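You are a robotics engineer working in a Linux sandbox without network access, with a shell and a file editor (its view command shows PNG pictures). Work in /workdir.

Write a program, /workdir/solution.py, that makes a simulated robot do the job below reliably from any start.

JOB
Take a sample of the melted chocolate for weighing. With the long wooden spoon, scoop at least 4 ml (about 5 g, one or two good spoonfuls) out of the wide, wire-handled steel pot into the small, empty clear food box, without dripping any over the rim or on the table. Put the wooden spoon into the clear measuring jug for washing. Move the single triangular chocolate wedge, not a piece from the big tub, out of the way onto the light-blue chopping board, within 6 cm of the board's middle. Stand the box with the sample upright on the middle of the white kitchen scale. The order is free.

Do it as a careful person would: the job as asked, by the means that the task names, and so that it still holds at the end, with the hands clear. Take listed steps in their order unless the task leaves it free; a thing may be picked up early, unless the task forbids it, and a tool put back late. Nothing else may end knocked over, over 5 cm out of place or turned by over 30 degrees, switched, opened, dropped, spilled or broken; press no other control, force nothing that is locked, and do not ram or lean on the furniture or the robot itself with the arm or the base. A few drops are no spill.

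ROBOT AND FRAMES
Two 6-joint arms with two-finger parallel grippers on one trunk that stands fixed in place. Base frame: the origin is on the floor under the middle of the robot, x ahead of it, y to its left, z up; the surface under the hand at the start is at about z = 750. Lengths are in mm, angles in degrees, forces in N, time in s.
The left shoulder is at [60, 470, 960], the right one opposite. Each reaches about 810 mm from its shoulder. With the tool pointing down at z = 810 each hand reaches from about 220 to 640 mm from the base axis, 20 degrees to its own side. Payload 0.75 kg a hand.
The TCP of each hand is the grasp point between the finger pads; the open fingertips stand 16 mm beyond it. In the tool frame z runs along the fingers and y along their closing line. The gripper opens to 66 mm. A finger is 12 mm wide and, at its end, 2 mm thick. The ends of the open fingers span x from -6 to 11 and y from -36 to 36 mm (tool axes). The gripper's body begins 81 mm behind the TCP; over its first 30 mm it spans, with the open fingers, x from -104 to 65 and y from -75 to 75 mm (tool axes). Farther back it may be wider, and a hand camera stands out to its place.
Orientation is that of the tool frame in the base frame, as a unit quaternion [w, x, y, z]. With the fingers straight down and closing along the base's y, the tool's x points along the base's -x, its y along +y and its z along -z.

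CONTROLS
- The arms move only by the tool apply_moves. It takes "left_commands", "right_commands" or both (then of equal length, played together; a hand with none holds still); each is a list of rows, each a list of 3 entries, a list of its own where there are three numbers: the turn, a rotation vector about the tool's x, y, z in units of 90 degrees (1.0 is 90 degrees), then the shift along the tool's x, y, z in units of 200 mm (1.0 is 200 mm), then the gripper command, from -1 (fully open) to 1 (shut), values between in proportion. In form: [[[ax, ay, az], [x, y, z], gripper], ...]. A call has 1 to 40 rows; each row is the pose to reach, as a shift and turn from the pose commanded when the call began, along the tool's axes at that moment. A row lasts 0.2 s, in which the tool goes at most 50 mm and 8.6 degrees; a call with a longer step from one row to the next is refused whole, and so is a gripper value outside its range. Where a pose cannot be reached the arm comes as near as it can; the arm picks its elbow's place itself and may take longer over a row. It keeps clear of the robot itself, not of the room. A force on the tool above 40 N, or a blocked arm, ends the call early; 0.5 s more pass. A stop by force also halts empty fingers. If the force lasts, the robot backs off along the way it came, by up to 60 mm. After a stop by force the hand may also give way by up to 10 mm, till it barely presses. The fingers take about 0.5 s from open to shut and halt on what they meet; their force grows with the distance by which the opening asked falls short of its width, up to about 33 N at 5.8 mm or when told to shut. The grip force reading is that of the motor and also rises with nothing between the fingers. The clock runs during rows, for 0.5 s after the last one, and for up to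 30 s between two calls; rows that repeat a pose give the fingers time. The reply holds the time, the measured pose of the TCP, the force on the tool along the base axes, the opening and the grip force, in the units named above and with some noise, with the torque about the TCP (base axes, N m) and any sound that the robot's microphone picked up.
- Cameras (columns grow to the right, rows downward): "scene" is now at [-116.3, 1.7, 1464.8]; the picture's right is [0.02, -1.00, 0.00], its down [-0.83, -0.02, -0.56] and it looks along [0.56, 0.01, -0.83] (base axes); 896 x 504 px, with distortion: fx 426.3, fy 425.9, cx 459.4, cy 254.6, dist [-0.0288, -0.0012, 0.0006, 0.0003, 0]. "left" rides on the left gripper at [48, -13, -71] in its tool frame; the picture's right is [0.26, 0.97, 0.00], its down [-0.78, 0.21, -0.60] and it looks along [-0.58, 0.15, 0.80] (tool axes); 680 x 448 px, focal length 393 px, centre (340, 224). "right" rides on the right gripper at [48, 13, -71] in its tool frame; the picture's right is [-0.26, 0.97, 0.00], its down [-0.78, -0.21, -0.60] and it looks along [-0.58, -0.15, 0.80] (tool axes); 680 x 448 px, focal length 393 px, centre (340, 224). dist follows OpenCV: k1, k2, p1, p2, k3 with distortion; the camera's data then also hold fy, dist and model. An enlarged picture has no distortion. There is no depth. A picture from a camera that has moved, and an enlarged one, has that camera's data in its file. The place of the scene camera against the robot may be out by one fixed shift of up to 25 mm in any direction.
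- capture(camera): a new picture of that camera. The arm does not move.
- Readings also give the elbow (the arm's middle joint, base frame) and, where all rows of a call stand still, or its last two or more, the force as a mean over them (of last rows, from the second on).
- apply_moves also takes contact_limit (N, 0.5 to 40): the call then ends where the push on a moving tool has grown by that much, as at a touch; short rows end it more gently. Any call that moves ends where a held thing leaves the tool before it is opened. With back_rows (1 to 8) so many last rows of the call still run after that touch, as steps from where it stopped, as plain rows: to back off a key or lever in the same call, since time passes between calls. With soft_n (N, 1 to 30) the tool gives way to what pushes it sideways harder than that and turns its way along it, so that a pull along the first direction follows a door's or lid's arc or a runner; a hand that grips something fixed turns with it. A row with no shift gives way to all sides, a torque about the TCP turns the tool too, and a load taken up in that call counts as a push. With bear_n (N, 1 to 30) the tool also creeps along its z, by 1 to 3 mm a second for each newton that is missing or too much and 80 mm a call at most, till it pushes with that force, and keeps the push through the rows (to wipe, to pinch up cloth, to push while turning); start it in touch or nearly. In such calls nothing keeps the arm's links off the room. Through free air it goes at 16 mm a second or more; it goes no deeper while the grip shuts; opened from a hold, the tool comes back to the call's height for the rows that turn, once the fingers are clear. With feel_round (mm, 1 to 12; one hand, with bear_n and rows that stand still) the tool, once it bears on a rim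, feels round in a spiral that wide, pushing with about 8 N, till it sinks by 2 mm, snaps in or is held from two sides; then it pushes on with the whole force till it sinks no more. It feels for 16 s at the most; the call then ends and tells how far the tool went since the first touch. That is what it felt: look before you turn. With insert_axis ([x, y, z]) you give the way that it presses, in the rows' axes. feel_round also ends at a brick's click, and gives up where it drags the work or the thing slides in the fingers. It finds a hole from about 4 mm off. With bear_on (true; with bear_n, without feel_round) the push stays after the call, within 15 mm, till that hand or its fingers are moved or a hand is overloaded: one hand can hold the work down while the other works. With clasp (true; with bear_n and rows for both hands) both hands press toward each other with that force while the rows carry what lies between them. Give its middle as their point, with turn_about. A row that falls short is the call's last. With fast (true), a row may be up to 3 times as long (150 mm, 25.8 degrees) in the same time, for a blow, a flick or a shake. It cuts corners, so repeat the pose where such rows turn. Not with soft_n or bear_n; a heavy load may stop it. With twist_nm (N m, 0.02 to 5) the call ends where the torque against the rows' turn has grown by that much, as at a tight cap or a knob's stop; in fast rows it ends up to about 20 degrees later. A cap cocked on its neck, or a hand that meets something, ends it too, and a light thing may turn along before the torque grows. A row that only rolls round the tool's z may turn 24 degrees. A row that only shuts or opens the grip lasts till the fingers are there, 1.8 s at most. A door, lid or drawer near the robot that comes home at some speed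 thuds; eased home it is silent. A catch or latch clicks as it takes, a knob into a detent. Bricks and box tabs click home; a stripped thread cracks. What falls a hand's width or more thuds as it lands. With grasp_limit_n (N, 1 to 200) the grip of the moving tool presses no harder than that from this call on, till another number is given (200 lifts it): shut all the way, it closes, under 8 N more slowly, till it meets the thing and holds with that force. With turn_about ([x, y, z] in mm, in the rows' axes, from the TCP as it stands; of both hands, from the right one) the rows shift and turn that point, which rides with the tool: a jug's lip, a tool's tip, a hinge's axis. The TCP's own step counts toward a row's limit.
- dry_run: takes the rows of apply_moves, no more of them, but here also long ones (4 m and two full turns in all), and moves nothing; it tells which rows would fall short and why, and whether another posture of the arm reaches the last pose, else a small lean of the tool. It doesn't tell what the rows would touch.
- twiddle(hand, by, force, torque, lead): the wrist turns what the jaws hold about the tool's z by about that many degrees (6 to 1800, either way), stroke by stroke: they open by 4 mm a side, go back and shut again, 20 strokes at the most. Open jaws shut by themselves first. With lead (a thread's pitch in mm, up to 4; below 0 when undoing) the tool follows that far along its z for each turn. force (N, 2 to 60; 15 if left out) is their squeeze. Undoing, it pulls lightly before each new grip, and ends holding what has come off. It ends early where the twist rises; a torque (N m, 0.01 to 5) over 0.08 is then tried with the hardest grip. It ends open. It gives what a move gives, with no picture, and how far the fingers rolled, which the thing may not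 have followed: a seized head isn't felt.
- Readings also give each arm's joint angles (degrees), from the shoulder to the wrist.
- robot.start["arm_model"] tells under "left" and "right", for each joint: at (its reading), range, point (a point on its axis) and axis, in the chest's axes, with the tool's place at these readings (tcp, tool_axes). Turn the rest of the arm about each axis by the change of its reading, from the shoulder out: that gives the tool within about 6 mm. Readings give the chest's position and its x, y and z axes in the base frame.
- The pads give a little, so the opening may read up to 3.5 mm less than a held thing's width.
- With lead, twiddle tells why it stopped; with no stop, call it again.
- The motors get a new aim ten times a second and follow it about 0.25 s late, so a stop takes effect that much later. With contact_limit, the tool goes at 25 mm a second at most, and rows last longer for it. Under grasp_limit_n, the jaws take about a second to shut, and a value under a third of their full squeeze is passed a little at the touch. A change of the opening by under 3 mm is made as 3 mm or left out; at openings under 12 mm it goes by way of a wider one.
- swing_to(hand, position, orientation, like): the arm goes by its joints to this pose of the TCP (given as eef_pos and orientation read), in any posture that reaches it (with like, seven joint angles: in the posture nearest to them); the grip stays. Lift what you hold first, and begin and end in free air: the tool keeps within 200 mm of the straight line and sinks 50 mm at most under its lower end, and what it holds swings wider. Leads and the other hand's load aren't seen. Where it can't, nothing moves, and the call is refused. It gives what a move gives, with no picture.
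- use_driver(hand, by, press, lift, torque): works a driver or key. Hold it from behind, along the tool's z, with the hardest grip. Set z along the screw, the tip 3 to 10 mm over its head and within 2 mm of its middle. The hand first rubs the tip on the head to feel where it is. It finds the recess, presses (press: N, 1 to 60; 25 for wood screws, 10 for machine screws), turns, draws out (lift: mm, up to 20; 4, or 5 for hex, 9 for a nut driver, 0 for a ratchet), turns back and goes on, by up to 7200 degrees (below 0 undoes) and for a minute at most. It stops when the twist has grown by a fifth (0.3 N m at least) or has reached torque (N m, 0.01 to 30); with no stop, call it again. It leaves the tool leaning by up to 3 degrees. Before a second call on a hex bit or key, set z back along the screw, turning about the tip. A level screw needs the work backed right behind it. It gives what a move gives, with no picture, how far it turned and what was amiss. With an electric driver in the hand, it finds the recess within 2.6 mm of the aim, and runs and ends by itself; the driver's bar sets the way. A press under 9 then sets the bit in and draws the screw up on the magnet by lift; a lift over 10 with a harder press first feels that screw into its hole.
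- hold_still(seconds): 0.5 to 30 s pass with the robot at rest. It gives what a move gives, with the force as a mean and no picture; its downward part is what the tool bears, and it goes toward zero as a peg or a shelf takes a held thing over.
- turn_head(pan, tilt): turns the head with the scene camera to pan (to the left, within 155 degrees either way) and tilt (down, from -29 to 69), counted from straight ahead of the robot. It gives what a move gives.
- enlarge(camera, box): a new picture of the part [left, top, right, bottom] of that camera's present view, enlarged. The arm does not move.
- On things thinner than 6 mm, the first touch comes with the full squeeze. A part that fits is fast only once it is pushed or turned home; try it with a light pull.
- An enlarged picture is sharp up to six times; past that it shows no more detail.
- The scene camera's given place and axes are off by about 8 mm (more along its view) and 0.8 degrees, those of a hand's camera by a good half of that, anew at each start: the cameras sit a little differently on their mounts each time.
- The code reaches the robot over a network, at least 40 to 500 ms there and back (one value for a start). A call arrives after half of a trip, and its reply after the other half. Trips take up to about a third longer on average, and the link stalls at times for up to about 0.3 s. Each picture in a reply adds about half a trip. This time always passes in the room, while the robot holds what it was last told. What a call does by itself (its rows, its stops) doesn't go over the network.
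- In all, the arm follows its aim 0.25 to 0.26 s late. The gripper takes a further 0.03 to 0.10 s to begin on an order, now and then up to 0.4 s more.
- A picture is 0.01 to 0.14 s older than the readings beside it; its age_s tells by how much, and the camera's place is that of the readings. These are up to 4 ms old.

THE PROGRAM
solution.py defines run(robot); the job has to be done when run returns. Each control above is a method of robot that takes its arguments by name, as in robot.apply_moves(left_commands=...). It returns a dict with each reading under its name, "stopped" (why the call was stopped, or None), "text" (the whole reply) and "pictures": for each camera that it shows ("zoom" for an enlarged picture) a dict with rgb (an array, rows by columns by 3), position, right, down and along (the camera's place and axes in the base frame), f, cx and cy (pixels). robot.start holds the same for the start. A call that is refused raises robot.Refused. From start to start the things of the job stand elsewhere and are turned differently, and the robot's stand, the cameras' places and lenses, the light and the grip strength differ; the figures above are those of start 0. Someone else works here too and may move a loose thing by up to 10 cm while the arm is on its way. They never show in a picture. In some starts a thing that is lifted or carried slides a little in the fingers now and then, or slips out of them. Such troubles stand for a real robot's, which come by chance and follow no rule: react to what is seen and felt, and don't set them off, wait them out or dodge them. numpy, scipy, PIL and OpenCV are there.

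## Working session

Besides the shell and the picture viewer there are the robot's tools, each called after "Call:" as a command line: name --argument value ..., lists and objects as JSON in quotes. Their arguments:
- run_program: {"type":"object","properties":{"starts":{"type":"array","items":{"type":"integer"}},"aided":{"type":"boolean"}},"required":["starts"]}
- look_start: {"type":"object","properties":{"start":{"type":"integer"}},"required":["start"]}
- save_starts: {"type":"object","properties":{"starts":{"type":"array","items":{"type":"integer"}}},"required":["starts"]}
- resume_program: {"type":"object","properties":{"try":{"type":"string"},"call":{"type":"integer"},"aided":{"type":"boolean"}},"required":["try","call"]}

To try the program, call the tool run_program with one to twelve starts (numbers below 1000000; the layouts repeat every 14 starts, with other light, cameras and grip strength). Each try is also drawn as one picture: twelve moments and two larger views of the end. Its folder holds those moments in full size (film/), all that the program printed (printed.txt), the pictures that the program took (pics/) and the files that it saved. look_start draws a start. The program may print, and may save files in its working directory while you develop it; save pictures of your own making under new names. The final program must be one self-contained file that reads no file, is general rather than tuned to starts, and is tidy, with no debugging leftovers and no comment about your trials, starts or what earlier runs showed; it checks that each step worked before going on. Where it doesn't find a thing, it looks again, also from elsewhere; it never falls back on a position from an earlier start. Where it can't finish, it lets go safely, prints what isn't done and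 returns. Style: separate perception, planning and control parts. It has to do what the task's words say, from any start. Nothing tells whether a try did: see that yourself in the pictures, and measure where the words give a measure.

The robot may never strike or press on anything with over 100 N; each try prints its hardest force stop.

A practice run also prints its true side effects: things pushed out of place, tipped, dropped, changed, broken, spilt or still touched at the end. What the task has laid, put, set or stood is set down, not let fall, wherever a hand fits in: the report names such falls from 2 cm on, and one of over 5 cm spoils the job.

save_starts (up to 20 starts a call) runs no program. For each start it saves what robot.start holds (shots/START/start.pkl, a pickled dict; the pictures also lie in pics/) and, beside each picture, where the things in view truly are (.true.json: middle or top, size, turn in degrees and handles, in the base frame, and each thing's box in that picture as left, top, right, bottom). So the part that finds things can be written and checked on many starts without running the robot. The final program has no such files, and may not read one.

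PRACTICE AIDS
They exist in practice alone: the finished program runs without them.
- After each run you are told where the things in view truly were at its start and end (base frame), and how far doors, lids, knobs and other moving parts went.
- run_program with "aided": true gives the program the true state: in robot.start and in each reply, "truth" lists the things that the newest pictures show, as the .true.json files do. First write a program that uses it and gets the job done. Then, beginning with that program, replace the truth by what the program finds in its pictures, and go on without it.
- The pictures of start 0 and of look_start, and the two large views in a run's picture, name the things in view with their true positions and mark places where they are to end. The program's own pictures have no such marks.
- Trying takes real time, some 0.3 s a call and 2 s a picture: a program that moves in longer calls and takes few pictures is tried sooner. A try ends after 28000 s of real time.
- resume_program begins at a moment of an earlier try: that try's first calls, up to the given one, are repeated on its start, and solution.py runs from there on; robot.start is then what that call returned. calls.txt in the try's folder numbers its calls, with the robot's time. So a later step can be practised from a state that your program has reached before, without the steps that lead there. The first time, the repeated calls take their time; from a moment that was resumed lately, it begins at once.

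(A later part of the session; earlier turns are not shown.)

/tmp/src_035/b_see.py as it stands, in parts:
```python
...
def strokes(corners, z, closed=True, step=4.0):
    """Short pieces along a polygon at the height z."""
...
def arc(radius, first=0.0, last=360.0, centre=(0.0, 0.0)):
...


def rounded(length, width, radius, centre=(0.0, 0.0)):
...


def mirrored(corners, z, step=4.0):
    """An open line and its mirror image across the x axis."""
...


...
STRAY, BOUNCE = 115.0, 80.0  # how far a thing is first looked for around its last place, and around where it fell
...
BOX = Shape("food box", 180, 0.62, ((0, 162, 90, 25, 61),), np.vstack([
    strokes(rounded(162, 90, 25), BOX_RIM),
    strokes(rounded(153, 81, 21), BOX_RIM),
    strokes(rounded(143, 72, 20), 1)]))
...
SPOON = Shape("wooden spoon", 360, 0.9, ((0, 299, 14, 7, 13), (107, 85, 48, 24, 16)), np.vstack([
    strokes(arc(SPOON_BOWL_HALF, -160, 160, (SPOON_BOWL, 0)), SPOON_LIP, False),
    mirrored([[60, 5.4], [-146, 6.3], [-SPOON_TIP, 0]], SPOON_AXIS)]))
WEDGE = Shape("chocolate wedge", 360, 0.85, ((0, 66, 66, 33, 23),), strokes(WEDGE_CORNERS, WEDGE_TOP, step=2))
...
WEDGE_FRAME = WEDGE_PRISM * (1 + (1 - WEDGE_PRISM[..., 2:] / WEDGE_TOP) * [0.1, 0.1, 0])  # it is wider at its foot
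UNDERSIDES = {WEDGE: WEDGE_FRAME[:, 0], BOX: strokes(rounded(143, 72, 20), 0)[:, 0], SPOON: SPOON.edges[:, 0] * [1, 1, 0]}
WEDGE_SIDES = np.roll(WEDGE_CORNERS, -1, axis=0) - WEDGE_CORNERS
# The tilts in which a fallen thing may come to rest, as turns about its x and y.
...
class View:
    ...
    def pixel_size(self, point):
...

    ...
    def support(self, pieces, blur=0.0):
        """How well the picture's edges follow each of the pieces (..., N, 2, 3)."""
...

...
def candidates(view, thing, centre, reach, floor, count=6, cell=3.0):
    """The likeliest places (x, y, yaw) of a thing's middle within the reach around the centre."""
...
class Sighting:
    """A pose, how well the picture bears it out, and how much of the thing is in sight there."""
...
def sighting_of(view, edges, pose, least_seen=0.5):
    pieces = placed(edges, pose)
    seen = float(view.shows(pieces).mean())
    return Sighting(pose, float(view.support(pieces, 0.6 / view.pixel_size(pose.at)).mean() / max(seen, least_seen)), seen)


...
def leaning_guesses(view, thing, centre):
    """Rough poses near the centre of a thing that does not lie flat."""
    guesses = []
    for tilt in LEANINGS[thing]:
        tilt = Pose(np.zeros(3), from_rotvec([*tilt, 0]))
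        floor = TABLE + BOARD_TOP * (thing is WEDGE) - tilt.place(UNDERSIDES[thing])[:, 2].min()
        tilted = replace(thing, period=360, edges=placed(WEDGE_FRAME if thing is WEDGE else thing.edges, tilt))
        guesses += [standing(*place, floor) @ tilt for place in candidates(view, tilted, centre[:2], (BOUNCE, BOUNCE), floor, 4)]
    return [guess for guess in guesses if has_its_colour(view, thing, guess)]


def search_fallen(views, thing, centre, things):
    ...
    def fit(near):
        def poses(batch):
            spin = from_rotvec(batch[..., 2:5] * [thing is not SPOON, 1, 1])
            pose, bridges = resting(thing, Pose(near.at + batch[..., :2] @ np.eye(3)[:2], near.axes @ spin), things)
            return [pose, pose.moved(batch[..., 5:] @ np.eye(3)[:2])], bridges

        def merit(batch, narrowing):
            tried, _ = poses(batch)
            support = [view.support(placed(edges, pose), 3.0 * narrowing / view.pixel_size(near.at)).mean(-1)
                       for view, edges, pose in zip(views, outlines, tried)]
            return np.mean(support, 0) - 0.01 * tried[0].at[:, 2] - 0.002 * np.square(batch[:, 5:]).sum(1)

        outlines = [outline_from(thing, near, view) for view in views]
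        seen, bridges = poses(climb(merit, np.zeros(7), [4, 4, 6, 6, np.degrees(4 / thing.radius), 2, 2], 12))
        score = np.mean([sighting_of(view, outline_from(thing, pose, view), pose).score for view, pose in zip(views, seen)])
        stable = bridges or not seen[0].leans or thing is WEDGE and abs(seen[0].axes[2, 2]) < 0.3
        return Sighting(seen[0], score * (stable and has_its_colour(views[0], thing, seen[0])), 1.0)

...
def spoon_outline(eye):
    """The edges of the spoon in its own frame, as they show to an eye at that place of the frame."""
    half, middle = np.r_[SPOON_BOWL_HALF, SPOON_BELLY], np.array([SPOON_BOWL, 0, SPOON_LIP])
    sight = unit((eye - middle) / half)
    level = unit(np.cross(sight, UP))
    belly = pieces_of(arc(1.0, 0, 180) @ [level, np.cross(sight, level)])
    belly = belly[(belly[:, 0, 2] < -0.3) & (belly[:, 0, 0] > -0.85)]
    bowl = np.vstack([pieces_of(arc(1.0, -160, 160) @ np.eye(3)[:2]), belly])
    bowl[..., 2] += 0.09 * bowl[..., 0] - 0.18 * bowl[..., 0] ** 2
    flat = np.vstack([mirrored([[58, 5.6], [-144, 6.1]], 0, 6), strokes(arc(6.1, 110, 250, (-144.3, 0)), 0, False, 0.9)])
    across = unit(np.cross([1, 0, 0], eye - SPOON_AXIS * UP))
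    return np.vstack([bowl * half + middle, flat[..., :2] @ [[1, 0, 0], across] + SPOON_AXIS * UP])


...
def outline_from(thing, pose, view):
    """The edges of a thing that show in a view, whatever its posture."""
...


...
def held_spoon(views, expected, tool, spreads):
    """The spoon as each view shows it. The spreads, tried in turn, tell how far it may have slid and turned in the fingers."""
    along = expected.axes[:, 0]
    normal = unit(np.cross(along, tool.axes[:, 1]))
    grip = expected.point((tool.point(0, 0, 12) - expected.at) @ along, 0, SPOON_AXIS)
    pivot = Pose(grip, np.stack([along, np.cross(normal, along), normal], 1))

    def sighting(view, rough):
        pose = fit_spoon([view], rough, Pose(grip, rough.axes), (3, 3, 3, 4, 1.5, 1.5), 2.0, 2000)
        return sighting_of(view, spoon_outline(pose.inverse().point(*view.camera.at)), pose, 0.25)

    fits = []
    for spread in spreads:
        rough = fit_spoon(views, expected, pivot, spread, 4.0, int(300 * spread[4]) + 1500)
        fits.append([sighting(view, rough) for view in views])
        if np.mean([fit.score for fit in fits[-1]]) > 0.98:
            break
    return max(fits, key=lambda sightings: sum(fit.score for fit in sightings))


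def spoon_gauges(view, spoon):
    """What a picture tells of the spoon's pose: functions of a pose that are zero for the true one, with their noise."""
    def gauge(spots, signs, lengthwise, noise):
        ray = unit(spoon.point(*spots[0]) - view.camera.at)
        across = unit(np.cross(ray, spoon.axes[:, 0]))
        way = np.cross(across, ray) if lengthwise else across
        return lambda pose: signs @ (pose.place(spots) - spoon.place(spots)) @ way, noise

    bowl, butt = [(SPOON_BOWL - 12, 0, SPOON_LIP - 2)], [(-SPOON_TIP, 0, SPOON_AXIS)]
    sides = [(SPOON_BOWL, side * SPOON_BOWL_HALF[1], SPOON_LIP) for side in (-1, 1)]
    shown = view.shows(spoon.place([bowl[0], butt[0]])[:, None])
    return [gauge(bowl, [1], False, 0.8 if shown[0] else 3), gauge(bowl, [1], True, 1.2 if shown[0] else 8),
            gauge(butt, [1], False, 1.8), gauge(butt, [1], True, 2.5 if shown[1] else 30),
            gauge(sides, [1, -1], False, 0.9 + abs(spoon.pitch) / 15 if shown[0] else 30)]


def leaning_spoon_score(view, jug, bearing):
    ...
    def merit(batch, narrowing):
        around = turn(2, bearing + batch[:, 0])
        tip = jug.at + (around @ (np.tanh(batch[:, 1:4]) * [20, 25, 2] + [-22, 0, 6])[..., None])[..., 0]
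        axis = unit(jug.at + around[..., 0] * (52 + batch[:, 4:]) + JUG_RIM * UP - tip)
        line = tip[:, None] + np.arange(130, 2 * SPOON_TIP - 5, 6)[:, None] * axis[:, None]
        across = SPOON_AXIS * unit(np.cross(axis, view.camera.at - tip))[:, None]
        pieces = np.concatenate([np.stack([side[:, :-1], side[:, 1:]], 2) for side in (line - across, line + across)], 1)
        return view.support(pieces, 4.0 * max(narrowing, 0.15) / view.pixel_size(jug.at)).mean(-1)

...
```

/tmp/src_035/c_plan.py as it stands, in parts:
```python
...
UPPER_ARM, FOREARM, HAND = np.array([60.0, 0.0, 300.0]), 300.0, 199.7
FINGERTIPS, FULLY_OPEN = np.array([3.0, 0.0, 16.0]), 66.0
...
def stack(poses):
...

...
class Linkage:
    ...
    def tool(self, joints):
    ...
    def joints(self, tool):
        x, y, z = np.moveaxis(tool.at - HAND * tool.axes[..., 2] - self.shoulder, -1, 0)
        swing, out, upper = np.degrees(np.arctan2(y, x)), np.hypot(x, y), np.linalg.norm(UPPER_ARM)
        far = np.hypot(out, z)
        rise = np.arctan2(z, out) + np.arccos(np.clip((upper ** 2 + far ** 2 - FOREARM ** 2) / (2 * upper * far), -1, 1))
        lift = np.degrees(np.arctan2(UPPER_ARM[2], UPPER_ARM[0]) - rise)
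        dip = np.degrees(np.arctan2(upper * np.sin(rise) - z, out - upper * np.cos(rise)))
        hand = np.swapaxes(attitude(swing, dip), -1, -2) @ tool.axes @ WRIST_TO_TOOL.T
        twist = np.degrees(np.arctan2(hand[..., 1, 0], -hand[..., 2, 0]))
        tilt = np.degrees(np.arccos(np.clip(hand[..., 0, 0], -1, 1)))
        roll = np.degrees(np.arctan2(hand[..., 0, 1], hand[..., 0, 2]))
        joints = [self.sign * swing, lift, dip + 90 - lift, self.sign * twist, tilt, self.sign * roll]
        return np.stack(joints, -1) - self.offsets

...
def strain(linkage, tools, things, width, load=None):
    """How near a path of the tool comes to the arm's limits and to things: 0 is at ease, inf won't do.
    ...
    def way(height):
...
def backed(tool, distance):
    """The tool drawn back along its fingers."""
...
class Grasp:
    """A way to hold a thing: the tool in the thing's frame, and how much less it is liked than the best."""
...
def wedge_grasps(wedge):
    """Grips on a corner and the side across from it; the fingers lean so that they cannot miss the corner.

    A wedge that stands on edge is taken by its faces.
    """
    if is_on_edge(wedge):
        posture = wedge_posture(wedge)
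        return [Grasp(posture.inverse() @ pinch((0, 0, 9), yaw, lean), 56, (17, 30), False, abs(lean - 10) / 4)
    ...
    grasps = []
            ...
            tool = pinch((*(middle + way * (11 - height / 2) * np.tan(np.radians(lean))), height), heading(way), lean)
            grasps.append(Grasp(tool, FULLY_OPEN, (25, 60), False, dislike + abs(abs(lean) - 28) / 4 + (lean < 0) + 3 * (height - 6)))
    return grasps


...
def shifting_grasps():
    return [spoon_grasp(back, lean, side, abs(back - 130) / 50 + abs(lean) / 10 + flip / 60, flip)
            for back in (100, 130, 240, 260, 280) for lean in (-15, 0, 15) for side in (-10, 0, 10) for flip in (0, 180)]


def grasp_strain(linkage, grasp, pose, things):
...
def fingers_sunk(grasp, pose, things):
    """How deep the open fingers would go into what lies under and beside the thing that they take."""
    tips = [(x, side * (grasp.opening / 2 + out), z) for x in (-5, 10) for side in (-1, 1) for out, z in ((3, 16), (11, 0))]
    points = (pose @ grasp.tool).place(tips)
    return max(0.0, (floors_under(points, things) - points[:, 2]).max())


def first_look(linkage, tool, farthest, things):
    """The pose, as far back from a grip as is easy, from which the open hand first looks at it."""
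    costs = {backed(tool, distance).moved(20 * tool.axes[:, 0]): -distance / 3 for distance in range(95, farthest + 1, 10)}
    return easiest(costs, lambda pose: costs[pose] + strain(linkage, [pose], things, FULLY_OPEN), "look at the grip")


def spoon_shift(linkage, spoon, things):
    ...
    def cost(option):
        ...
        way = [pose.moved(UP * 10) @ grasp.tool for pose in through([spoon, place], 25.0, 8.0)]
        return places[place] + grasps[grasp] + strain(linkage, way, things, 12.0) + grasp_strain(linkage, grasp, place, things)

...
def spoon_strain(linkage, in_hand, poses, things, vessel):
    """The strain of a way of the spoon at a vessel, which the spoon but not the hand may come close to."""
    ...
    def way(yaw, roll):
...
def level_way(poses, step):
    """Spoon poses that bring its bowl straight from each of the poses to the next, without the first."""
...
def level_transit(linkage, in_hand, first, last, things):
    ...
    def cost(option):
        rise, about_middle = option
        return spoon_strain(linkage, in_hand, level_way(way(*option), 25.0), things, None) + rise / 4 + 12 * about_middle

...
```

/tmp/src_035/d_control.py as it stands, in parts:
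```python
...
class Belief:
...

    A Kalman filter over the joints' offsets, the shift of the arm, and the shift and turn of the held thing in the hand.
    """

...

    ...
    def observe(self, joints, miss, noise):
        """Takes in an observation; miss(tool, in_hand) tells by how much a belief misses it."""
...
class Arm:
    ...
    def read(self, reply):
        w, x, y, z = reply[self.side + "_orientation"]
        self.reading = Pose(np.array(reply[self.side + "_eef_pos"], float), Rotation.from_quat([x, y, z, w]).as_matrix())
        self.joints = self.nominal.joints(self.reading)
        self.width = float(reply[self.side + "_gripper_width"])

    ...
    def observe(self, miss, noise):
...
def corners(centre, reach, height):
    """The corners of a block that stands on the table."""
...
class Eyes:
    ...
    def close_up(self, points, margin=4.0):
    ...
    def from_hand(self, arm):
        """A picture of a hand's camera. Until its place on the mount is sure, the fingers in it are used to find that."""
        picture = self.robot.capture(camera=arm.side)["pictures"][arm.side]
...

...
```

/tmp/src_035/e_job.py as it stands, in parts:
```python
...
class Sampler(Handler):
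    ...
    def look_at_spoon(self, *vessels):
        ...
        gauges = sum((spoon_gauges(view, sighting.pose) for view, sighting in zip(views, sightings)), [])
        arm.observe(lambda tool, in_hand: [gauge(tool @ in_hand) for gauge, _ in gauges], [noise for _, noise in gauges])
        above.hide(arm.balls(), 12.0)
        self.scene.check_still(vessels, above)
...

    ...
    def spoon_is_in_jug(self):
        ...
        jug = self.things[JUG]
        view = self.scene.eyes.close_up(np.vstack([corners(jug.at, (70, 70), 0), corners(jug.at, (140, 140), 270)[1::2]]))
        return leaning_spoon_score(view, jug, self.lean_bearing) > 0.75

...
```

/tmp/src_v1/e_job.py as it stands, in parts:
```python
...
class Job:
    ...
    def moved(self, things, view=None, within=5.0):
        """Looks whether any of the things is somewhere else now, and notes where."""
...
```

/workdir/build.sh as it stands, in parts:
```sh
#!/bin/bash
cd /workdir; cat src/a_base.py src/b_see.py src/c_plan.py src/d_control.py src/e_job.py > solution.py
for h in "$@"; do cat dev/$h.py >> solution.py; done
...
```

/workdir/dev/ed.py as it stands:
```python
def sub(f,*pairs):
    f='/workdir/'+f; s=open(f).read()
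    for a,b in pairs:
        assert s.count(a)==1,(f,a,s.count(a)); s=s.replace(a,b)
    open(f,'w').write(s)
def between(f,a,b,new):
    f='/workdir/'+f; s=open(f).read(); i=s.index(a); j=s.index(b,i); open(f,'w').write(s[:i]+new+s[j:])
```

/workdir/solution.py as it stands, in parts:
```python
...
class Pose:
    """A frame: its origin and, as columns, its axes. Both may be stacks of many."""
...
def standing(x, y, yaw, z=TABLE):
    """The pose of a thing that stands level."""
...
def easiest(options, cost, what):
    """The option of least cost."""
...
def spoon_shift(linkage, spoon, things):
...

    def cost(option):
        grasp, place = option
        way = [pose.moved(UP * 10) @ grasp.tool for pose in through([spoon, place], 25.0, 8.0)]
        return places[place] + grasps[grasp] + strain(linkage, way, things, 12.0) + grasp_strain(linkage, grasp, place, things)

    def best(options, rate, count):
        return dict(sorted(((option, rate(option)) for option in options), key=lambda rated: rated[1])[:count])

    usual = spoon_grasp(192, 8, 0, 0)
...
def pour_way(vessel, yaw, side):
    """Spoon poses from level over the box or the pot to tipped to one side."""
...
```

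```bash
cd /workdir && cp solution.py /tmp/sol_before.py && python3 - <<'E'
exec(open('/workdir/dev/ed.py').read())
sub('src/b_see.py',
('''UNDERSIDES = {WEDGE: WEDGE_FRAME[:, 0], BOX: strokes(rounded(143, 72, 20), 0)[:, 0], SPOON: SPOON.edges[:, 0] * [1, 1, 0]}''',
'''UNDERSIDES = {WEDGE: WEDGE_FRAME[:, 0], BOX: strokes(rounded(143, 72, 20), 0)[:, 0],
              SPOON: SPOON.edges[:, 0] * [1, 1, 0]}'''),
('''    return Sighting(pose, float(view.support(pieces, 0.6 / view.pixel_size(pose.at)).mean() / max(seen, least_seen)), seen)''',
'''    support = view.support(pieces, 0.6 / view.pixel_size(pose.at)).mean()
    return Sighting(pose, float(support / max(seen, least_seen)), seen)'''),
('''        guesses += [standing(*place, floor) @ tilt for place in candidates(view, tilted, centre[:2], (BOUNCE, BOUNCE), floor, 4)]''',
'''        places = candidates(view, tilted, centre[:2], (BOUNCE, BOUNCE), floor, 4)
        guesses += [standing(*place, floor) @ tilt for place in places]'''),
('''        score = np.mean([sighting_of(view, outline_from(thing, pose, view), pose).score for view, pose in zip(views, seen)])''',
'''        score = np.mean([sighting_of(view, outline_from(thing, pose, view), pose).score
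                         for view, pose in zip(views, seen)])'''),
('''    flat = np.vstack([mirrored([[58, 5.6], [-144, 6.1]], 0, 6), strokes(arc(6.1, 110, 250, (-144.3, 0)), 0, False, 0.9)])''',
'''    flat = np.vstack([mirrored([[58, 5.6], [-144, 6.1]], 0, 6),
                      strokes(arc(6.1, 110, 250, (-144.3, 0)), 0, False, 0.9)])'''),
('''    """The spoon as each view shows it. The spreads, tried in turn, tell how far it may have slid and turned in the fingers."""''',
'''    """The spoon as each view shows it. The spreads, tried in turn, tell how far it may have moved in the fingers."""'''),
('''    """What a picture tells of the spoon's pose: functions of a pose that are zero for the true one, with their noise."""''',
'''    """What a picture tells of the spoon's pose: functions that are zero for the true pose, with their noise."""'''),
('''        pieces = np.concatenate([np.stack([side[:, :-1], side[:, 1:]], 2) for side in (line - across, line + across)], 1)''',
'''        sides = line - across, line + across
        pieces = np.concatenate([np.stack([side[:, :-1], side[:, 1:]], 2) for side in sides], 1)'''))
sub('src/c_plan.py',
('''        rise = np.arctan2(z, out) + np.arccos(np.clip((upper ** 2 + far ** 2 - FOREARM ** 2) / (2 * upper * far), -1, 1))''',
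'''        rise = (np.arctan2(z, out)
                + np.arccos(np.clip((upper ** 2 + far ** 2 - FOREARM ** 2) / (2 * upper * far), -1, 1)))'''),
('''            grasps.append(Grasp(tool, FULLY_OPEN, (25, 60), False, dislike + abs(abs(lean) - 28) / 4 + (lean < 0) + 3 * (height - 6)))''',
'''            grasps.append(Grasp(tool, FULLY_OPEN, (25, 60), False,
                                dislike + abs(abs(lean) - 28) / 4 + (lean < 0) + 3 * (height - 6)))'''),
('''            for back in (100, 130, 240, 260, 280) for lean in (-15, 0, 15) for side in (-10, 0, 10) for flip in (0, 180)]''',
'''            for back in (100, 130, 240, 260, 280) for lean in (-15, 0, 15)
            for side in (-10, 0, 10) for flip in (0, 180)]'''),
('''    tips = [(x, side * (grasp.opening / 2 + out), z) for x in (-5, 10) for side in (-1, 1) for out, z in ((3, 16), (11, 0))]''',
'''    tips = [(x, side * (grasp.opening / 2 + out), z)
            for x in (-5, 10) for side in (-1, 1) for out, z in ((3, 16), (11, 0))]'''),
('''    costs = {backed(tool, distance).moved(20 * tool.axes[:, 0]): -distance / 3 for distance in range(95, farthest + 1, 10)}''',
'''    costs = {backed(tool, distance).moved(20 * tool.axes[:, 0]): -distance / 3
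             for distance in range(95, farthest + 1, 10)}'''),
('''        return places[place] + grasps[grasp] + strain(linkage, way, things, 12.0) + grasp_strain(linkage, grasp, place, things)''',
'''        return (places[place] + grasps[grasp] + strain(linkage, way, things, 12.0)
                + grasp_strain(linkage, grasp, place, things))'''),
('''        return spoon_strain(linkage, in_hand, level_way(way(*option), 25.0), things, None) + rise / 4 + 12 * about_middle''',
'''        return (spoon_strain(linkage, in_hand, level_way(way(*option), 25.0), things, None)
                + rise / 4 + 12 * about_middle)'''))
sub('src/d_control.py',
('''    A Kalman filter over the joints' offsets, the shift of the arm, and the shift and turn of the held thing in the hand.''',
'''    A Kalman filter over the joints' offsets, the shift of the arm, and the held thing's shift and turn in the hand.'''),
('''        self.reading = Pose(np.array(reply[self.side + "_eef_pos"], float), Rotation.from_quat([x, y, z, w]).as_matrix())''',
'''        self.reading = Pose(np.array(reply[self.side + "_eef_pos"], float),
                            Rotation.from_quat([x, y, z, w]).as_matrix())'''),
('''        """A picture of a hand's camera. Until its place on the mount is sure, the fingers in it are used to find that."""''',
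'''        """A picture of a hand's camera. Until its place on the mount is sure, the fingers in it serve to find that."""'''))
sub('src/e_job.py',
('''        arm.observe(lambda tool, in_hand: [gauge(tool @ in_hand) for gauge, _ in gauges], [noise for _, noise in gauges])''',
'''        arm.observe(lambda tool, in_hand: [gauge(tool @ in_hand) for gauge, _ in gauges],
                    [noise for _, noise in gauges])'''),
('''        view = self.scene.eyes.close_up(np.vstack([corners(jug.at, (70, 70), 0), corners(jug.at, (140, 140), 270)[1::2]]))''',
'''        view = self.scene.eyes.close_up(np.vstack([corners(jug.at, (70, 70), 0),
                                                   corners(jug.at, (140, 140), 270)[1::2]]))'''))
E
cat src/e_job.py
```

```text
# ----------------------------------------------------------------------------------------------
# The job
# ----------------------------------------------------------------------------------------------

TABLE_PARTS = (((450, 200), (260, 220)), ((430, -200), (260, 240)))
SIDE_POST = np.array([215.0, 275.0, 965.0])
VESSELS = (POT, BOX, JUG)
PAN_MIDDLE = 18.0
SMALL_SLIDES = ((3, 3, 3, 3, 1.5, 1), (7, 5, 5, 5, 5, 2), (12, 6, 6, 6, 16, 3))
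LARGE_SLIDES = ((25, 12, 12, 8, 35, 5), (12, 8, 8, 25, 12, 4))
# Chocolate is measured by the area that it covers, in square mm; it lies about 4 mm deep.
ENOUGH_PUDDLE = 1150.0
LEAST_SPOONFUL = (1780, 1780, 1780, 1700, 1600, 1500, 1300, 1300, 1300)  # after the first dip, the second, and so on


class Scene:
    """Keeps track of where the things stand."""

    def __init__(self, robot):
        self.left, self.right = self.arms = Arm(robot, "left"), Arm(robot, "right")
        self.eyes = Eyes(robot, self.arms)
        self.things = {}
        self.last_seen = {}
        self.missed_at = {}
        self.missing = set()
        self.fallen = set()
        self.side_post = None

    def note(self, thing, pose):
        self.things[thing] = pose
        self.last_seen[thing] = pose.at
        self.missing.discard(thing)

    def park(self, arm):
        """Takes a hand out of the scene camera's sight."""
        place = Pose(arm.linkage.shoulder + [240, -10 * arm.linkage.sign, 120], FINGERS_DOWN)
        if arm.tool.gap(place)[0] > 40:
            arm.travel(place, self.things)

    def is_watching(self):
        return self.side_post is not None and max(self.left.reading.gap(self.side_post)) < 1.0

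    def watch_from_side(self):
        """Posts the left hand where its camera sees the pot and the box from the side."""
        if not self.is_watching():
            arm, target = self.left, (self.place(POT).at + self.place(BOX).at) / 2 + 105 * UP
            arm.set_opening(FULLY_OPEN)
            arm.travel(outlook(arm.linkage, arm.side, SIDE_POST, target, self.things), self.things)
            self.check_still([POT, BOX])
            self.eyes.set_up_side(without(self.things, WEDGE), POT)
            self.side_post = arm.reading

    def table_views(self):
        return [(self.eyes.area(centre, np.add(reach, 30)), centre, reach) for centre, reach in TABLE_PARTS]

    def spot(self, thing, views):
        """Notes the thing's place if one of the views (each with the middle and reach to search) shows it."""
        best = best_sighting(search(view, thing, centre, reach, self.things) for view, centre, reach in views)
        if best.score >= thing.least_score:
            self.note(thing, best.pose)
        return best.score >= thing.least_score

    def survey(self):
        """Looks over the whole table."""
        for arm in self.arms:
            if not self.things:
                self.eyes.from_hand(arm)
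            if not arm.held and not (arm is self.left and self.is_watching()):
                self.park(arm)
        if not self.things:
            self.eyes.face_table()
            self.eyes.level_camera(TABLE_PARTS)
        views = self.table_views()
        for thing in (SCALE, BOARD, BOX, POT, JUG, SPOON, WEDGE):
            if thing not in (self.left.held, self.right.held, *self.fallen):
                self.spot(thing, views)

    def look_down(self, arm, thing, centre, height):
        """The view of a hand's camera from that high up, in search of a thing."""
        target, others = np.array([centre[0], centre[1], TABLE]), without(self.things, thing)
        place = target + height * np.array([-0.15, -0.3 * arm.linkage.sign, 1])
        arm.set_opening(FULLY_OPEN)
        arm.travel(outlook(arm.linkage, arm.side, place, target, others), others)
        view, _ = self.eyes.from_hand_among(arm, others)
        self.park(arm)
        return view

    def outlooks(self, thing):
        """Views in which to look for a thing: near its last place, over the table, and from above with each hand."""
        if thing in self.last_seen:
            centre = self.last_seen[thing]
            yield [(self.eyes.area(centre, [STRAY + 0.7 * thing.radius] * 2), centre, (STRAY, STRAY))]
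        for arm in self.arms:
            if not arm.held:
                self.park(arm)
        yield self.table_views()
        for arm, (centre, reach) in zip(self.arms, TABLE_PARTS):
            if not arm.held:
                yield [(self.look_down(arm, thing, centre, 380), centre, reach)]

    def spot_fallen(self, thing):
        """Looks for a thing where it fell. The wedge can tumble, so it is looked at from two sides."""
        centre = self.last_seen[thing]
        views = [self.eyes.area(centre, [STRAY + 0.7 * thing.radius] * 2)]
        if thing is WEDGE and not self.left.held:
            views.append(self.look_down(self.left, thing, centre, 220))
        sighting = search_fallen(views, thing, centre, without(self.things, thing))
        found = (sighting.pose.leans or len(views) > 1) and sighting.score >= 0.8 * thing.least_score
        if found:
            self.note(thing, sighting.pose)
        return found

    def find(self, thing):
        if thing in self.fallen and self.spot_fallen(thing):
            return self.things[thing]
        if not any(self.spot(thing, views) for views in self.outlooks(thing)):
            raise Trouble(f"the {thing.name} is not to be seen")
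        return self.things[thing]

    def place(self, thing):
        return self.things[thing] if thing in self.things and thing not in self.missing else self.find(thing)

    def check_still(self, things, view=None, within=5.0):
        """Makes sure that none of the things has been moved, as far as they show.

        A thing that was missed once and then found where it had been is hard to see, and is judged less strictly.
        """
        things = [thing for thing in things if thing in self.things]
        view = view or self.eyes.close_up(
            np.vstack([corners(self.things[thing].at, [90 + 0.6 * thing.radius] * 2, 80) for thing in things]), 18.0)
        for arm in self.arms:
            if arm.held:
                view.hide(carried(arm.load, arm.tool), 8.0)
        for thing in things:
            old = self.things[thing]
            elusive = thing in self.missed_at and max(self.missed_at[thing].gap(old)) < 5
            new = track(view, thing, self.things, 25.0 if elusive else within)
            if new is not old and (new is not None or within < 10 and not elusive):
                self.missed_at[thing] = old
                if new is None:
                    self.missing.add(thing)
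                else:
                    self.note(thing, new)
                raise Trouble(f"the {thing.name} has been moved")

    def align(self, arm, thing, grasp, spread, blur):
        """Finds the hand's true place against the thing, with the hand's camera, and returns its view."""
        view, error = self.eyes.from_hand_among(arm, self.things, spread, blur)
        pose = self.things[thing]
        edges = outline_from(thing, pose, view) if pose.leans else thing.edges
        rest, score = camera_error(view, pose.at, placed(edges, pose), (2, 2, 1, 0.2, 0.2, 1), 8.0)
        view.camera, error = rest @ view.camera, rest @ error
        self.check_still([thing], view, 12.0)
        if score < 0.55 * thing.least_score:
            raise Trouble(f"the {thing.name} is not under the hand")
        spot = Pose((pose @ grasp.tool).at, pose.axes)
        from_tool = (error @ arm.tool).inverse() @ spot
        arm.observe(lambda tool, _: spot.miss(tool @ from_tool), (1.2, 1.2, 3, 1.2, 1.2, 1.2))
        return view


class Handler:
    """Takes things up and sets them down with one arm."""

    def __init__(self, scene, arm):
        self.scene, self.arm, self.things = scene, arm, scene.things
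        self.taken_from = None

    def approach(self, thing, grasp):
        """Brings the open hand just short of its grip, in stages, looking at each."""
        arm, scene, tool = self.arm, self.scene, self.things[thing] @ grasp.tool
        near = [other for other, pose in self.things.items()
                if other is thing or other in VESSELS and np.linalg.norm(pose.at - tool.at) < 280]

        def look(spread):
            scene.check_still(near)
            view = scene.align(arm, thing, grasp, spread, 14.0)
            if thing is SPOON:
                scene.check_still([JUG], view, 20.0)

        arm.set_opening(FULLY_OPEN)
        arm.travel(first_look(arm.linkage, tool, 165 if thing is SPOON else 95, self.things), self.things)
        look((14, 14, 4))
        if thing is SPOON:
            arm.set_opening(grasp.opening)
            arm.reach(backed(tool, 85), 12.0, 8.0)
            look((6, 6, 3))
        arm.reach(backed(tool, 55), 10.0, 5.0)
        scene.align(arm, thing, grasp, (5, 5, 3), 10.0)
        arm.set_opening(grasp.opening)
        arm.reach(backed(tool, 32), 8.0, 2.5)
        scene.align(arm, thing, grasp, (2.5, 2.5, 2), 8.0)

    def take(self, thing, grasp):
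        self.approach(thing, grasp)
        arm, tool = self.arm, self.things[thing] @ grasp.tool
        if grasp.grounded and not self.things[thing].leans:
            arm.reach(backed(tool, 7 + abs(tool.axes[2, 1]) * grasp.opening / 2), 6.0, 5.0)
            for opening in (24, 16):
                arm.set_opening(opening)
                arm.touch_down(25)
                arm.ease_off()
            arm.observe(lambda hand, _: hand.at[2] - tool.at[2] - 1.0, [1.0])
        else:
            arm.reach(backed(tool, -5 * grasp.grounded), 6.0, 4.0)
        arm.set_opening(0)
        arm.held, arm.grasp = thing, grasp
        arm.belief.take_hold(grasp.tool.moved(UP * (arm.tool.at[2] - tool.at[2])).inverse())
        self.taken_from = self.things.pop(thing)
        arm.check_hold()

    def set_down(self, target):
        arm, tool = self.arm, target @ self.arm.in_hand.inverse()
        arm.reach(tool.moved(UP * 12), 8.0, 3.0)
        arm.check_hold()
        arm.lower(arm.tool.at[2] - tool.at[2] + 1)
        self.scene.note(arm.held, target)
        if not target.leans:
            self.scene.fallen.discard(arm.held)
        arm.held = None
        arm.set_opening(arm.grasp.opening)
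        arm.reach(backed(arm.tool, 70), 12.0, 10.0)

    def put(self, target, support=None):
        """Carries the held thing, just high enough, to its place on the support."""
        arm, height = self.arm, max(self.taken_from.at[2], target.at[2]) + (32 if self.taken_from.leans else 22)
        arm.reach(arm.tool.moved(UP * max(0.0, height - (arm.tool @ arm.in_hand).at[2])), 8.0, 8.0)
        arm.check_hold()
        over = target.moved(UP * (height - target.at[2]))
        arm.travel(over @ arm.in_hand.inverse(), without(self.things, support, SCALE))
        arm.check_hold()
        if support:
            self.scene.check_still([support])
        self.set_down(target)

    def get_clear(self):
        """After a trouble: notes a lost thing, and draws the hand or the spoon back from what is near."""
        arm = self.arm
        if arm.held:
            arm.wait(0.6)
        if arm.held and not arm.holds():
            self.scene.last_seen[arm.held] = (arm.tool @ arm.in_hand).at
            self.scene.fallen.add(arm.held)
            arm.held = None
        if arm.held is SPOON:
            tip = (arm.tool @ arm.in_hand).point(SPOON_TIP, 0, 0)
            in_jug = JUG in self.things and np.linalg.norm((tip - self.things[JUG].at)[:2]) < 90
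            rise = TABLE + (JUG_RIM if in_jug else BOX_RIM) + 40 - tip[2]
            if rise > 0:
                arm.reach(arm.tool.moved(UP * rise), 10.0, 15.0)
        elif not arm.held and arm.tool.at[2] < 880:
            arm.set_opening(max(arm.opening, arm.grasp.opening if arm.grasp else 0))
            arm.reach(backed(arm.tool, 70), 10.0, 15.0)

    def put_back(self):
        if self.arm.held:
            self.put(self.taken_from)

    def let_go(self):
        """Sets the held thing down where it is."""
        if self.arm.held:
            pose = self.arm.tool @ self.arm.in_hand
            self.set_down(standing(*pose.at[:2], pose.yaw, floor_under(pose.at, self.things)))


class Porter(Handler):
    """The left arm's work: the wedge and the box."""

    def wedge_is_placed(self):
        if self.arm.held:
            return False
        self.scene.park(self.arm)
        board, wedge = self.scene.find(BOARD), self.scene.find(WEDGE)
        return np.linalg.norm((wedge.point(0, 0, WEDGE_TOP / 2) - board.at)[:2]) < 42

    def move_wedge(self):
        arm, board = self.arm, self.scene.place(BOARD).at
        start = self.taken_from if arm.held else self.things[WEDGE]
        others = without(self.things, WEDGE, SCALE, BOARD)
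        spot = board + 12 * unit((arm.linkage.shoulder - board) * [1, 1, 0])
        places = [standing(*spot[:2], yaw, TABLE + BOARD_TOP) @ wedge_posture(start) for yaw in range(0, 360, 15)]

        def place_cost(place, tool):
            return (strain(arm.linkage, [place @ tool, backed(place @ tool, 70)], others, FULLY_OPEN)
                    + place.gap(start)[1] / 45)

        if not arm.held:
            self.take(WEDGE, easiest(wedge_grasps(start), lambda grasp: grasp_strain(arm.linkage, grasp, start, others)
                                     + 8 * fingers_sunk(grasp, start, self.things)
                                     + min(place_cost(place, grasp.tool) for place in places), "take the wedge"))
        self.put(easiest(places, lambda place: place_cost(place, arm.in_hand.inverse()), "the board"), BOARD)

    def box_is_placed(self):
        if self.arm.held:
            return False
        self.scene.park(self.arm)
        scale, box = self.scene.find(SCALE), self.scene.find(BOX)
        return np.linalg.norm(box.at - scale.point(PAN_MIDDLE, 0, SCALE_TOP)) < 16

    def weigh_box(self):
        arm, scale = self.arm, self.scene.place(SCALE)
        start = self.taken_from if arm.held else self.things[BOX]
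        place = scale @ standing(PAN_MIDDLE, 0, 180 * round(wrap(start.yaw - scale.yaw) / 180), SCALE_TOP)
        others = without(self.things, BOX, SCALE)
        if not arm.held:
            self.take(BOX, easiest(box_grasps(), lambda grasp: sum(
                grasp_strain(arm.linkage, grasp, pose, others) for pose in (start, place)), "take the box"))
        self.put(place, SCALE)


class Sampler(Handler):
    """The right arm's work: the spoon."""

    def __init__(self, scene, arm):
        super().__init__(scene, arm)
        self.dipped = False
        self.dips = 0
        self.wood = 0.0
        self.puddle = 0.0
        self.lean_bearing = None

    def spoon(self):
        return self.arm.tool @ self.arm.in_hand

    def guide(self, poses, step):
        """Leads the held spoon through the poses."""
        self.arm.follow([pose @ self.arm.in_hand.inverse() for pose in level_way([self.spoon(), *poses], step)])
        self.arm.check_hold()

    def transit(self, last):
        return level_transit(self.arm.linkage, self.arm.in_hand, self.spoon(), last, self.things)

    def look_at_spoon(self, *vessels):
        """Finds the held spoon from above and from the side, checks the vessels' places, and returns both views."""
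        arm, eyes, spoon = self.arm, self.scene.eyes, self.spoon()
        ends = spoon.place([[SPOON_TIP, 0, 0], [-SPOON_TIP, 0, 0]])
        around = [corners(self.things[vessel].at, [vessel.solids[0][1] / 2 + 25] * 2, 60) for vessel in vessels]
        for margin, spreads, least_score in ((45, SMALL_SLIDES, 0.88), (130, SMALL_SLIDES + LARGE_SLIDES, 0.72)):
            points = np.vstack([ends + way * margin for way in np.vstack([np.eye(3), -np.eye(3)])])
            above, side = eyes.close_up(np.vstack([points, *around])), eyes.from_side(points)
            views = [view for view in (above, side) if view.shows(placed(SPOON.edges, spoon)).mean() > 0.2]
            sightings = held_spoon(views, spoon, arm.tool, spreads) if views else []
            if sightings and np.mean([sighting.score for sighting in sightings]) > least_score:
                break
        else:
            raise Trouble("the spoon is not to be seen in the hand")
        gauges = sum((spoon_gauges(view, sighting.pose) for view, sighting in zip(views, sightings)), [])
        arm.observe(lambda tool, in_hand: [gauge(tool @ in_hand) for gauge, _ in gauges],
                    [noise for _, noise in gauges])
        above.hide(arm.balls(), 12.0)
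        self.scene.check_still(vessels, above)
        return above, side

    def take_spoon(self):
        arm = self.arm
        self.dipped, self.lean_bearing = False, None
        for most in (45, 75, 150):
            self.scene.park(arm)
            spoon, others = self.scene.find(SPOON), without(self.things, SPOON)
            grasp = best_scooping_grasp(arm.linkage, spoon, others, most)
            if grasp:
                break
            grasp, place = spoon_shift(arm.linkage, spoon, others)
            self.take(SPOON, grasp)
            arm.reach(arm.tool.moved(UP * 10), 4.0, 8.0)
            self.set_down(place)
        else:
            raise Trouble("no free way to take the spoon")
        self.take(SPOON, grasp)
        arm.reach(arm.tool.moved(UP * 165), 12.0, 8.0)
        arm.renew_aim()
        arm.check_hold()

    def go_over_pot(self):
        """Brings the spoon level over the pot and returns the yaw and the stations for dipping it."""
        costs = scoop_options(self.arm.linkage, self.arm.in_hand, self.things)
        yaw, ease = easiest(costs, costs.get, "the pot")
        self.guide(self.transit(tip_way(self.things[POT], yaw, [ABOVE_POT])[0])[:-1], 18.0)
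        return yaw, into_pot(ease)

    def scoop(self):
        pot, (yaw, dip) = self.things[POT], self.go_over_pot()
        above, _ = self.look_at_spoon(POT, JUG)
        self.wood = max(self.wood, bare_wood(above, self.spoon().place(BOWL_SPOTS)))
        self.guide(tip_way(pot, yaw, dip[:2]), 12.0)
        self.look_at_spoon(POT)
        self.guide(tip_way(pot, yaw, dip[1:]), 7.0)
        if self.spoon().point(SPOON_TIP, 0, SPOON_AXIS)[2] > TABLE + dip[-1][1] + 2.5:
            self.guide(tip_way(pot, yaw, dip[-1:]), 7.0)
        self.guide(tip_way(pot, yaw, SCOOP, SCOOP_ROLL), 5.0)
        self.dipped, self.dips = True, self.dips + 1
        self.look_at_spoon(POT)
        self.guide(tip_way(pot, yaw, SCOOP[-1:]), 5.0)
        self.arm.wait(4.0)
        self.guide(tip_way(pot, yaw, [OVER_POT]), 6.0)

    def is_full(self):
        """Whether the spoonful will do; the more dips it has taken, the less is asked."""
        if not self.dipped:
            return False
        area = spoonful_area(*self.look_at_spoon(POT, BOX), self.spoon(), self.wood)
        return self.dips > len(LEAST_SPOONFUL) or area >= LEAST_SPOONFUL[self.dips - 1]

    def pour(self, vessel):
        arm, place = self.arm, self.scene.place(vessel)
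        bearing = arm.linkage.bearing(place.at)
        yaw, side = easiest([(bearing + turned, side) for turned in range(-40, 41, 10) for side in (-1, 1)],
                            lambda way: spoon_strain(arm.linkage, arm.in_hand, pour_way(place, *way), self.things, vessel)
                            + abs(way[0] - bearing) / 10, f"the {vessel.name}")
        way = pour_way(place, yaw, side)
        self.guide(self.transit(way[0].moved(UP * 12)), 12.0)
        self.look_at_spoon(vessel)
        self.dipped = False
        self.guide(way, 8.0)
        arm.wait(5.0)
        self.guide(way[-2::-1], 8.0)
        self.look_at_spoon(BOX, POT)

    def has_sample(self):
        return self.puddle >= ENOUGH_PUDDLE

    def add_spoonful(self):
        for vessel in (POT, BOX):
            self.scene.place(vessel)
        self.scene.watch_from_side()
        if not self.arm.held:
            self.take_spoon()
            self.scene.watch_from_side()
        while not self.is_full():
            self.scoop()
        self.pour(BOX)
        self.go_over_pot()
        box = self.things[BOX]
        self.puddle = puddle_area(self.scene.eyes.area(box.at, (100, 100), BOX_RIM), box)

    def spoon_is_in_jug(self):
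        if self.arm.held or self.lean_bearing is None:
            return False
        self.scene.park(self.arm)
        jug = self.things[JUG]
        view = self.scene.eyes.close_up(np.vstack([corners(jug.at, (70, 70), 0),
                                                   corners(jug.at, (140, 140), 270)[1::2]]))
        return leaning_spoon_score(view, jug, self.lean_bearing) > 0.75

    def spoon_to_jug(self):
        arm = self.arm
        if not arm.held:
            self.take_spoon()
        if self.dipped:
            self.scene.watch_from_side()
            self.pour(POT)
        if JUG in self.scene.missing:
            self.scene.park(arm)
        self.scene.place(JUG)
        self.scene.watch_from_side()
        self.scene.check_still([JUG])
        poses = jug_way(arm.linkage, arm.in_hand, self.spoon(), self.things)
        self.guide(poses[:-4], 18.0)
        self.look_at_spoon(JUG)
        self.guide(poses[-4:-2], 12.0)
        self.look_at_spoon(JUG)
        self.lean_bearing = poses[-1].yaw + 180
        self.guide(poses[-3:], 9.0)
        arm.held = None
        arm.set_opening(36)
        arm.reach(backed(arm.tool, 60), 10.0, 10.0)
        arm.reach(arm.tool.moved(UP * 60), 15.0, 10.0)


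class Job:
    """Runs the steps, each until it is seen to be done."""

    def __init__(self, robot):
        self.troubles = (Trouble, robot.Refused)
        self.scene = Scene(robot)
        self.porter, self.sampler = Porter(self.scene, self.scene.left), Sampler(self.scene, self.scene.right)

    def attempt(self, action):
        """The action's result, or False after a trouble, from which it recovers."""
        try:
            return action()
        except self.troubles as trouble:
            print(f"Trouble: {trouble}")
            self.recover()
            return False

    def recover(self):
        for action in (self.porter.get_clear, self.sampler.get_clear, self.scene.survey):
            try:
                action()
            except self.troubles as trouble:
                print(f"Trouble: {trouble}")

    def achieve(self, is_done, act, tries):
        def step(last):
            if is_done():
                return True
            if not last:
                act()
            return False

        return any(self.attempt(lambda: step(count == tries)) for count in range(tries + 1))

    def free_hand(self, handler):
        for action in (handler.put_back, handler.let_go, lambda: self.scene.park(handler.arm)):
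            self.attempt(action)

    def run(self):
        """Returns what is not done."""
        porter, sampler = self.porter, self.sampler
        self.attempt(self.scene.survey)
        for thing in (SCALE, BOARD, *VESSELS):
            self.attempt(lambda: self.scene.place(thing))
        self.achieve(porter.wedge_is_placed, porter.move_wedge, 5)
        self.free_hand(porter)
        sampler.arm.belief.learn_from(porter.arm.belief)
        done = {"4 ml of chocolate in the box": self.achieve(sampler.has_sample, sampler.add_spoonful, 10),
                "the spoon in the jug": self.achieve(sampler.spoon_is_in_jug, sampler.spoon_to_jug, 7)}
        self.free_hand(sampler)
        for goal, is_done, act in (("the wedge on the board", porter.wedge_is_placed, porter.move_wedge),
                                   ("the box on the scale", porter.box_is_placed, porter.weigh_box)):
            done[goal] = self.achieve(is_done, act, 5)
            self.free_hand(porter)
        return [goal for goal in done if not done[goal]]


def run(robot):
    undone = Job(robot).run()
    print("Not done: " + ", ".join(undone) if undone else "The job is done.")
```

```bash
cd /workdir && python3 - <<'E'
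exec(open('/workdir/dev/ed.py').read())
sub('src/e_job.py',
('''        yaw, side = easiest([(bearing + turned, side) for turned in range(-40, 41, 10) for side in (-1, 1)],
                            lambda way: spoon_strain(arm.linkage, arm.in_hand, pour_way(place, *way), self.things, vessel)
                            + abs(way[0] - bearing) / 10, f"the {vessel.name}")
''','''
        def cost(option):
            return (spoon_strain(arm.linkage, arm.in_hand, pour_way(place, *option), self.things, vessel)
                    + abs(option[0] - bearing) / 10)

        options = [(bearing + turned, side) for turned in range(-40, 41, 10) for side in (-1, 1)]
        yaw, side = easiest(options, cost, f"the {vessel.name}")
'''))
E
./build.sh && awk 'length>120{print FILENAME":"FNR}' solution.py; python3 /tmp/unused.py; python3 - <<'E'
import ast,difflib
a=ast.unparse(ast.parse(open('/tmp/sol_before.py').read())).splitlines()
b=ast.unparse(ast.parse(open('/workdir/solution.py').read())).splitlines()
print("\n".join(l[:200] for l in difflib.unified_diff(a,b,n=0,lineterm='')))
E
tail -5 solution.py; cp solution.py /tmp/solution_plain_036.py; rm -rf /tmp/src_036; cp -r src /tmp/src_036
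```

```text
--- 
+++ 
@@ -338 +338,2 @@
-    return Sighting(pose, float(view.support(pieces, 0.6 / view.pixel_size(pose.at)).mean() / max(seen, least_seen)), seen)
+    support = view.support(pieces, 0.6 / view.pixel_size(pose.at)).mean()
+    return Sighting(pose, float(support / max(seen, least_seen)), seen)
@@ -409 +410,2 @@
-        guesses += [standing(*place, floor) @ tilt for place in candidates(view, tilted, centre[:2], (BOUNCE, BOUNCE), floor, 4)]
+        places = candidates(view, tilted, centre[:2], (BOUNCE, BOUNCE), floor, 4)
+        guesses += [standing(*place, floor) @ tilt for place in places]
@@ -516 +518 @@
-    """The spoon as each view shows it. The spreads, tried in turn, tell how far it may have slid and turned in the fingers."""
+    """The spoon as each view shows it. The spreads, tried in turn, tell how far it may have moved in the fingers."""
@@ -534 +536 @@
-    """What a picture tells of the spoon's pose: functions of a pose that are zero for the true one, with their noise."""
+    """What a picture tells of the spoon's pose: functions that are zero for the true pose, with their noise."""
@@ -555 +557,2 @@
-        pieces = np.concatenate([np.stack([side[:, :-1], side[:, 1:]], 2) for side in (line - across, line + across)], 1)
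+        sides = (line - across, line + across)
+        pieces = np.concatenate([np.stack([side[:, :-1], side[:, 1:]], 2) for side in sides], 1)
@@ -934 +937 @@
-    A Kalman filter over the joints' offsets, the shift of the arm, and the shift and turn of the held thing in the hand.
+    A Kalman filter over the joints' offsets, the shift of the arm, and the held thing's shift and turn in the hand.
@@ -1175 +1178 @@
-        """A picture of a hand's camera. Until its place on the mount is sure, the fingers in it are used to find that."""
+        """A picture of a hand's camera. Until its place on the mount is sure, the fingers in it serve to find that."""
@@ -1592 +1595,5 @@
-        yaw, side = easiest([(bearing + turned, side) for turned in range(-40, 41, 10) for side in (-1, 1)], lambda way: spoon_strain(arm.linkage, arm.in_hand, pour_way(place, *way), self.things, ves
+
+        def cost(option):
+            return spoon_strain(arm.linkage, arm.in_hand, pour_way(place, *option), self.things, vessel) + abs(option[0] - bearing) / 10
+        options = [(bearing + turned, side) for turned in range(-40, 41, 10) for side in (-1, 1)]
+        yaw, side = easiest(options, cost, f'the {vessel.name}')


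def run(robot):
    undone = Job(robot).run()
    print("Not done: " + ", ".join(undone) if undone else "The job is done.")
```

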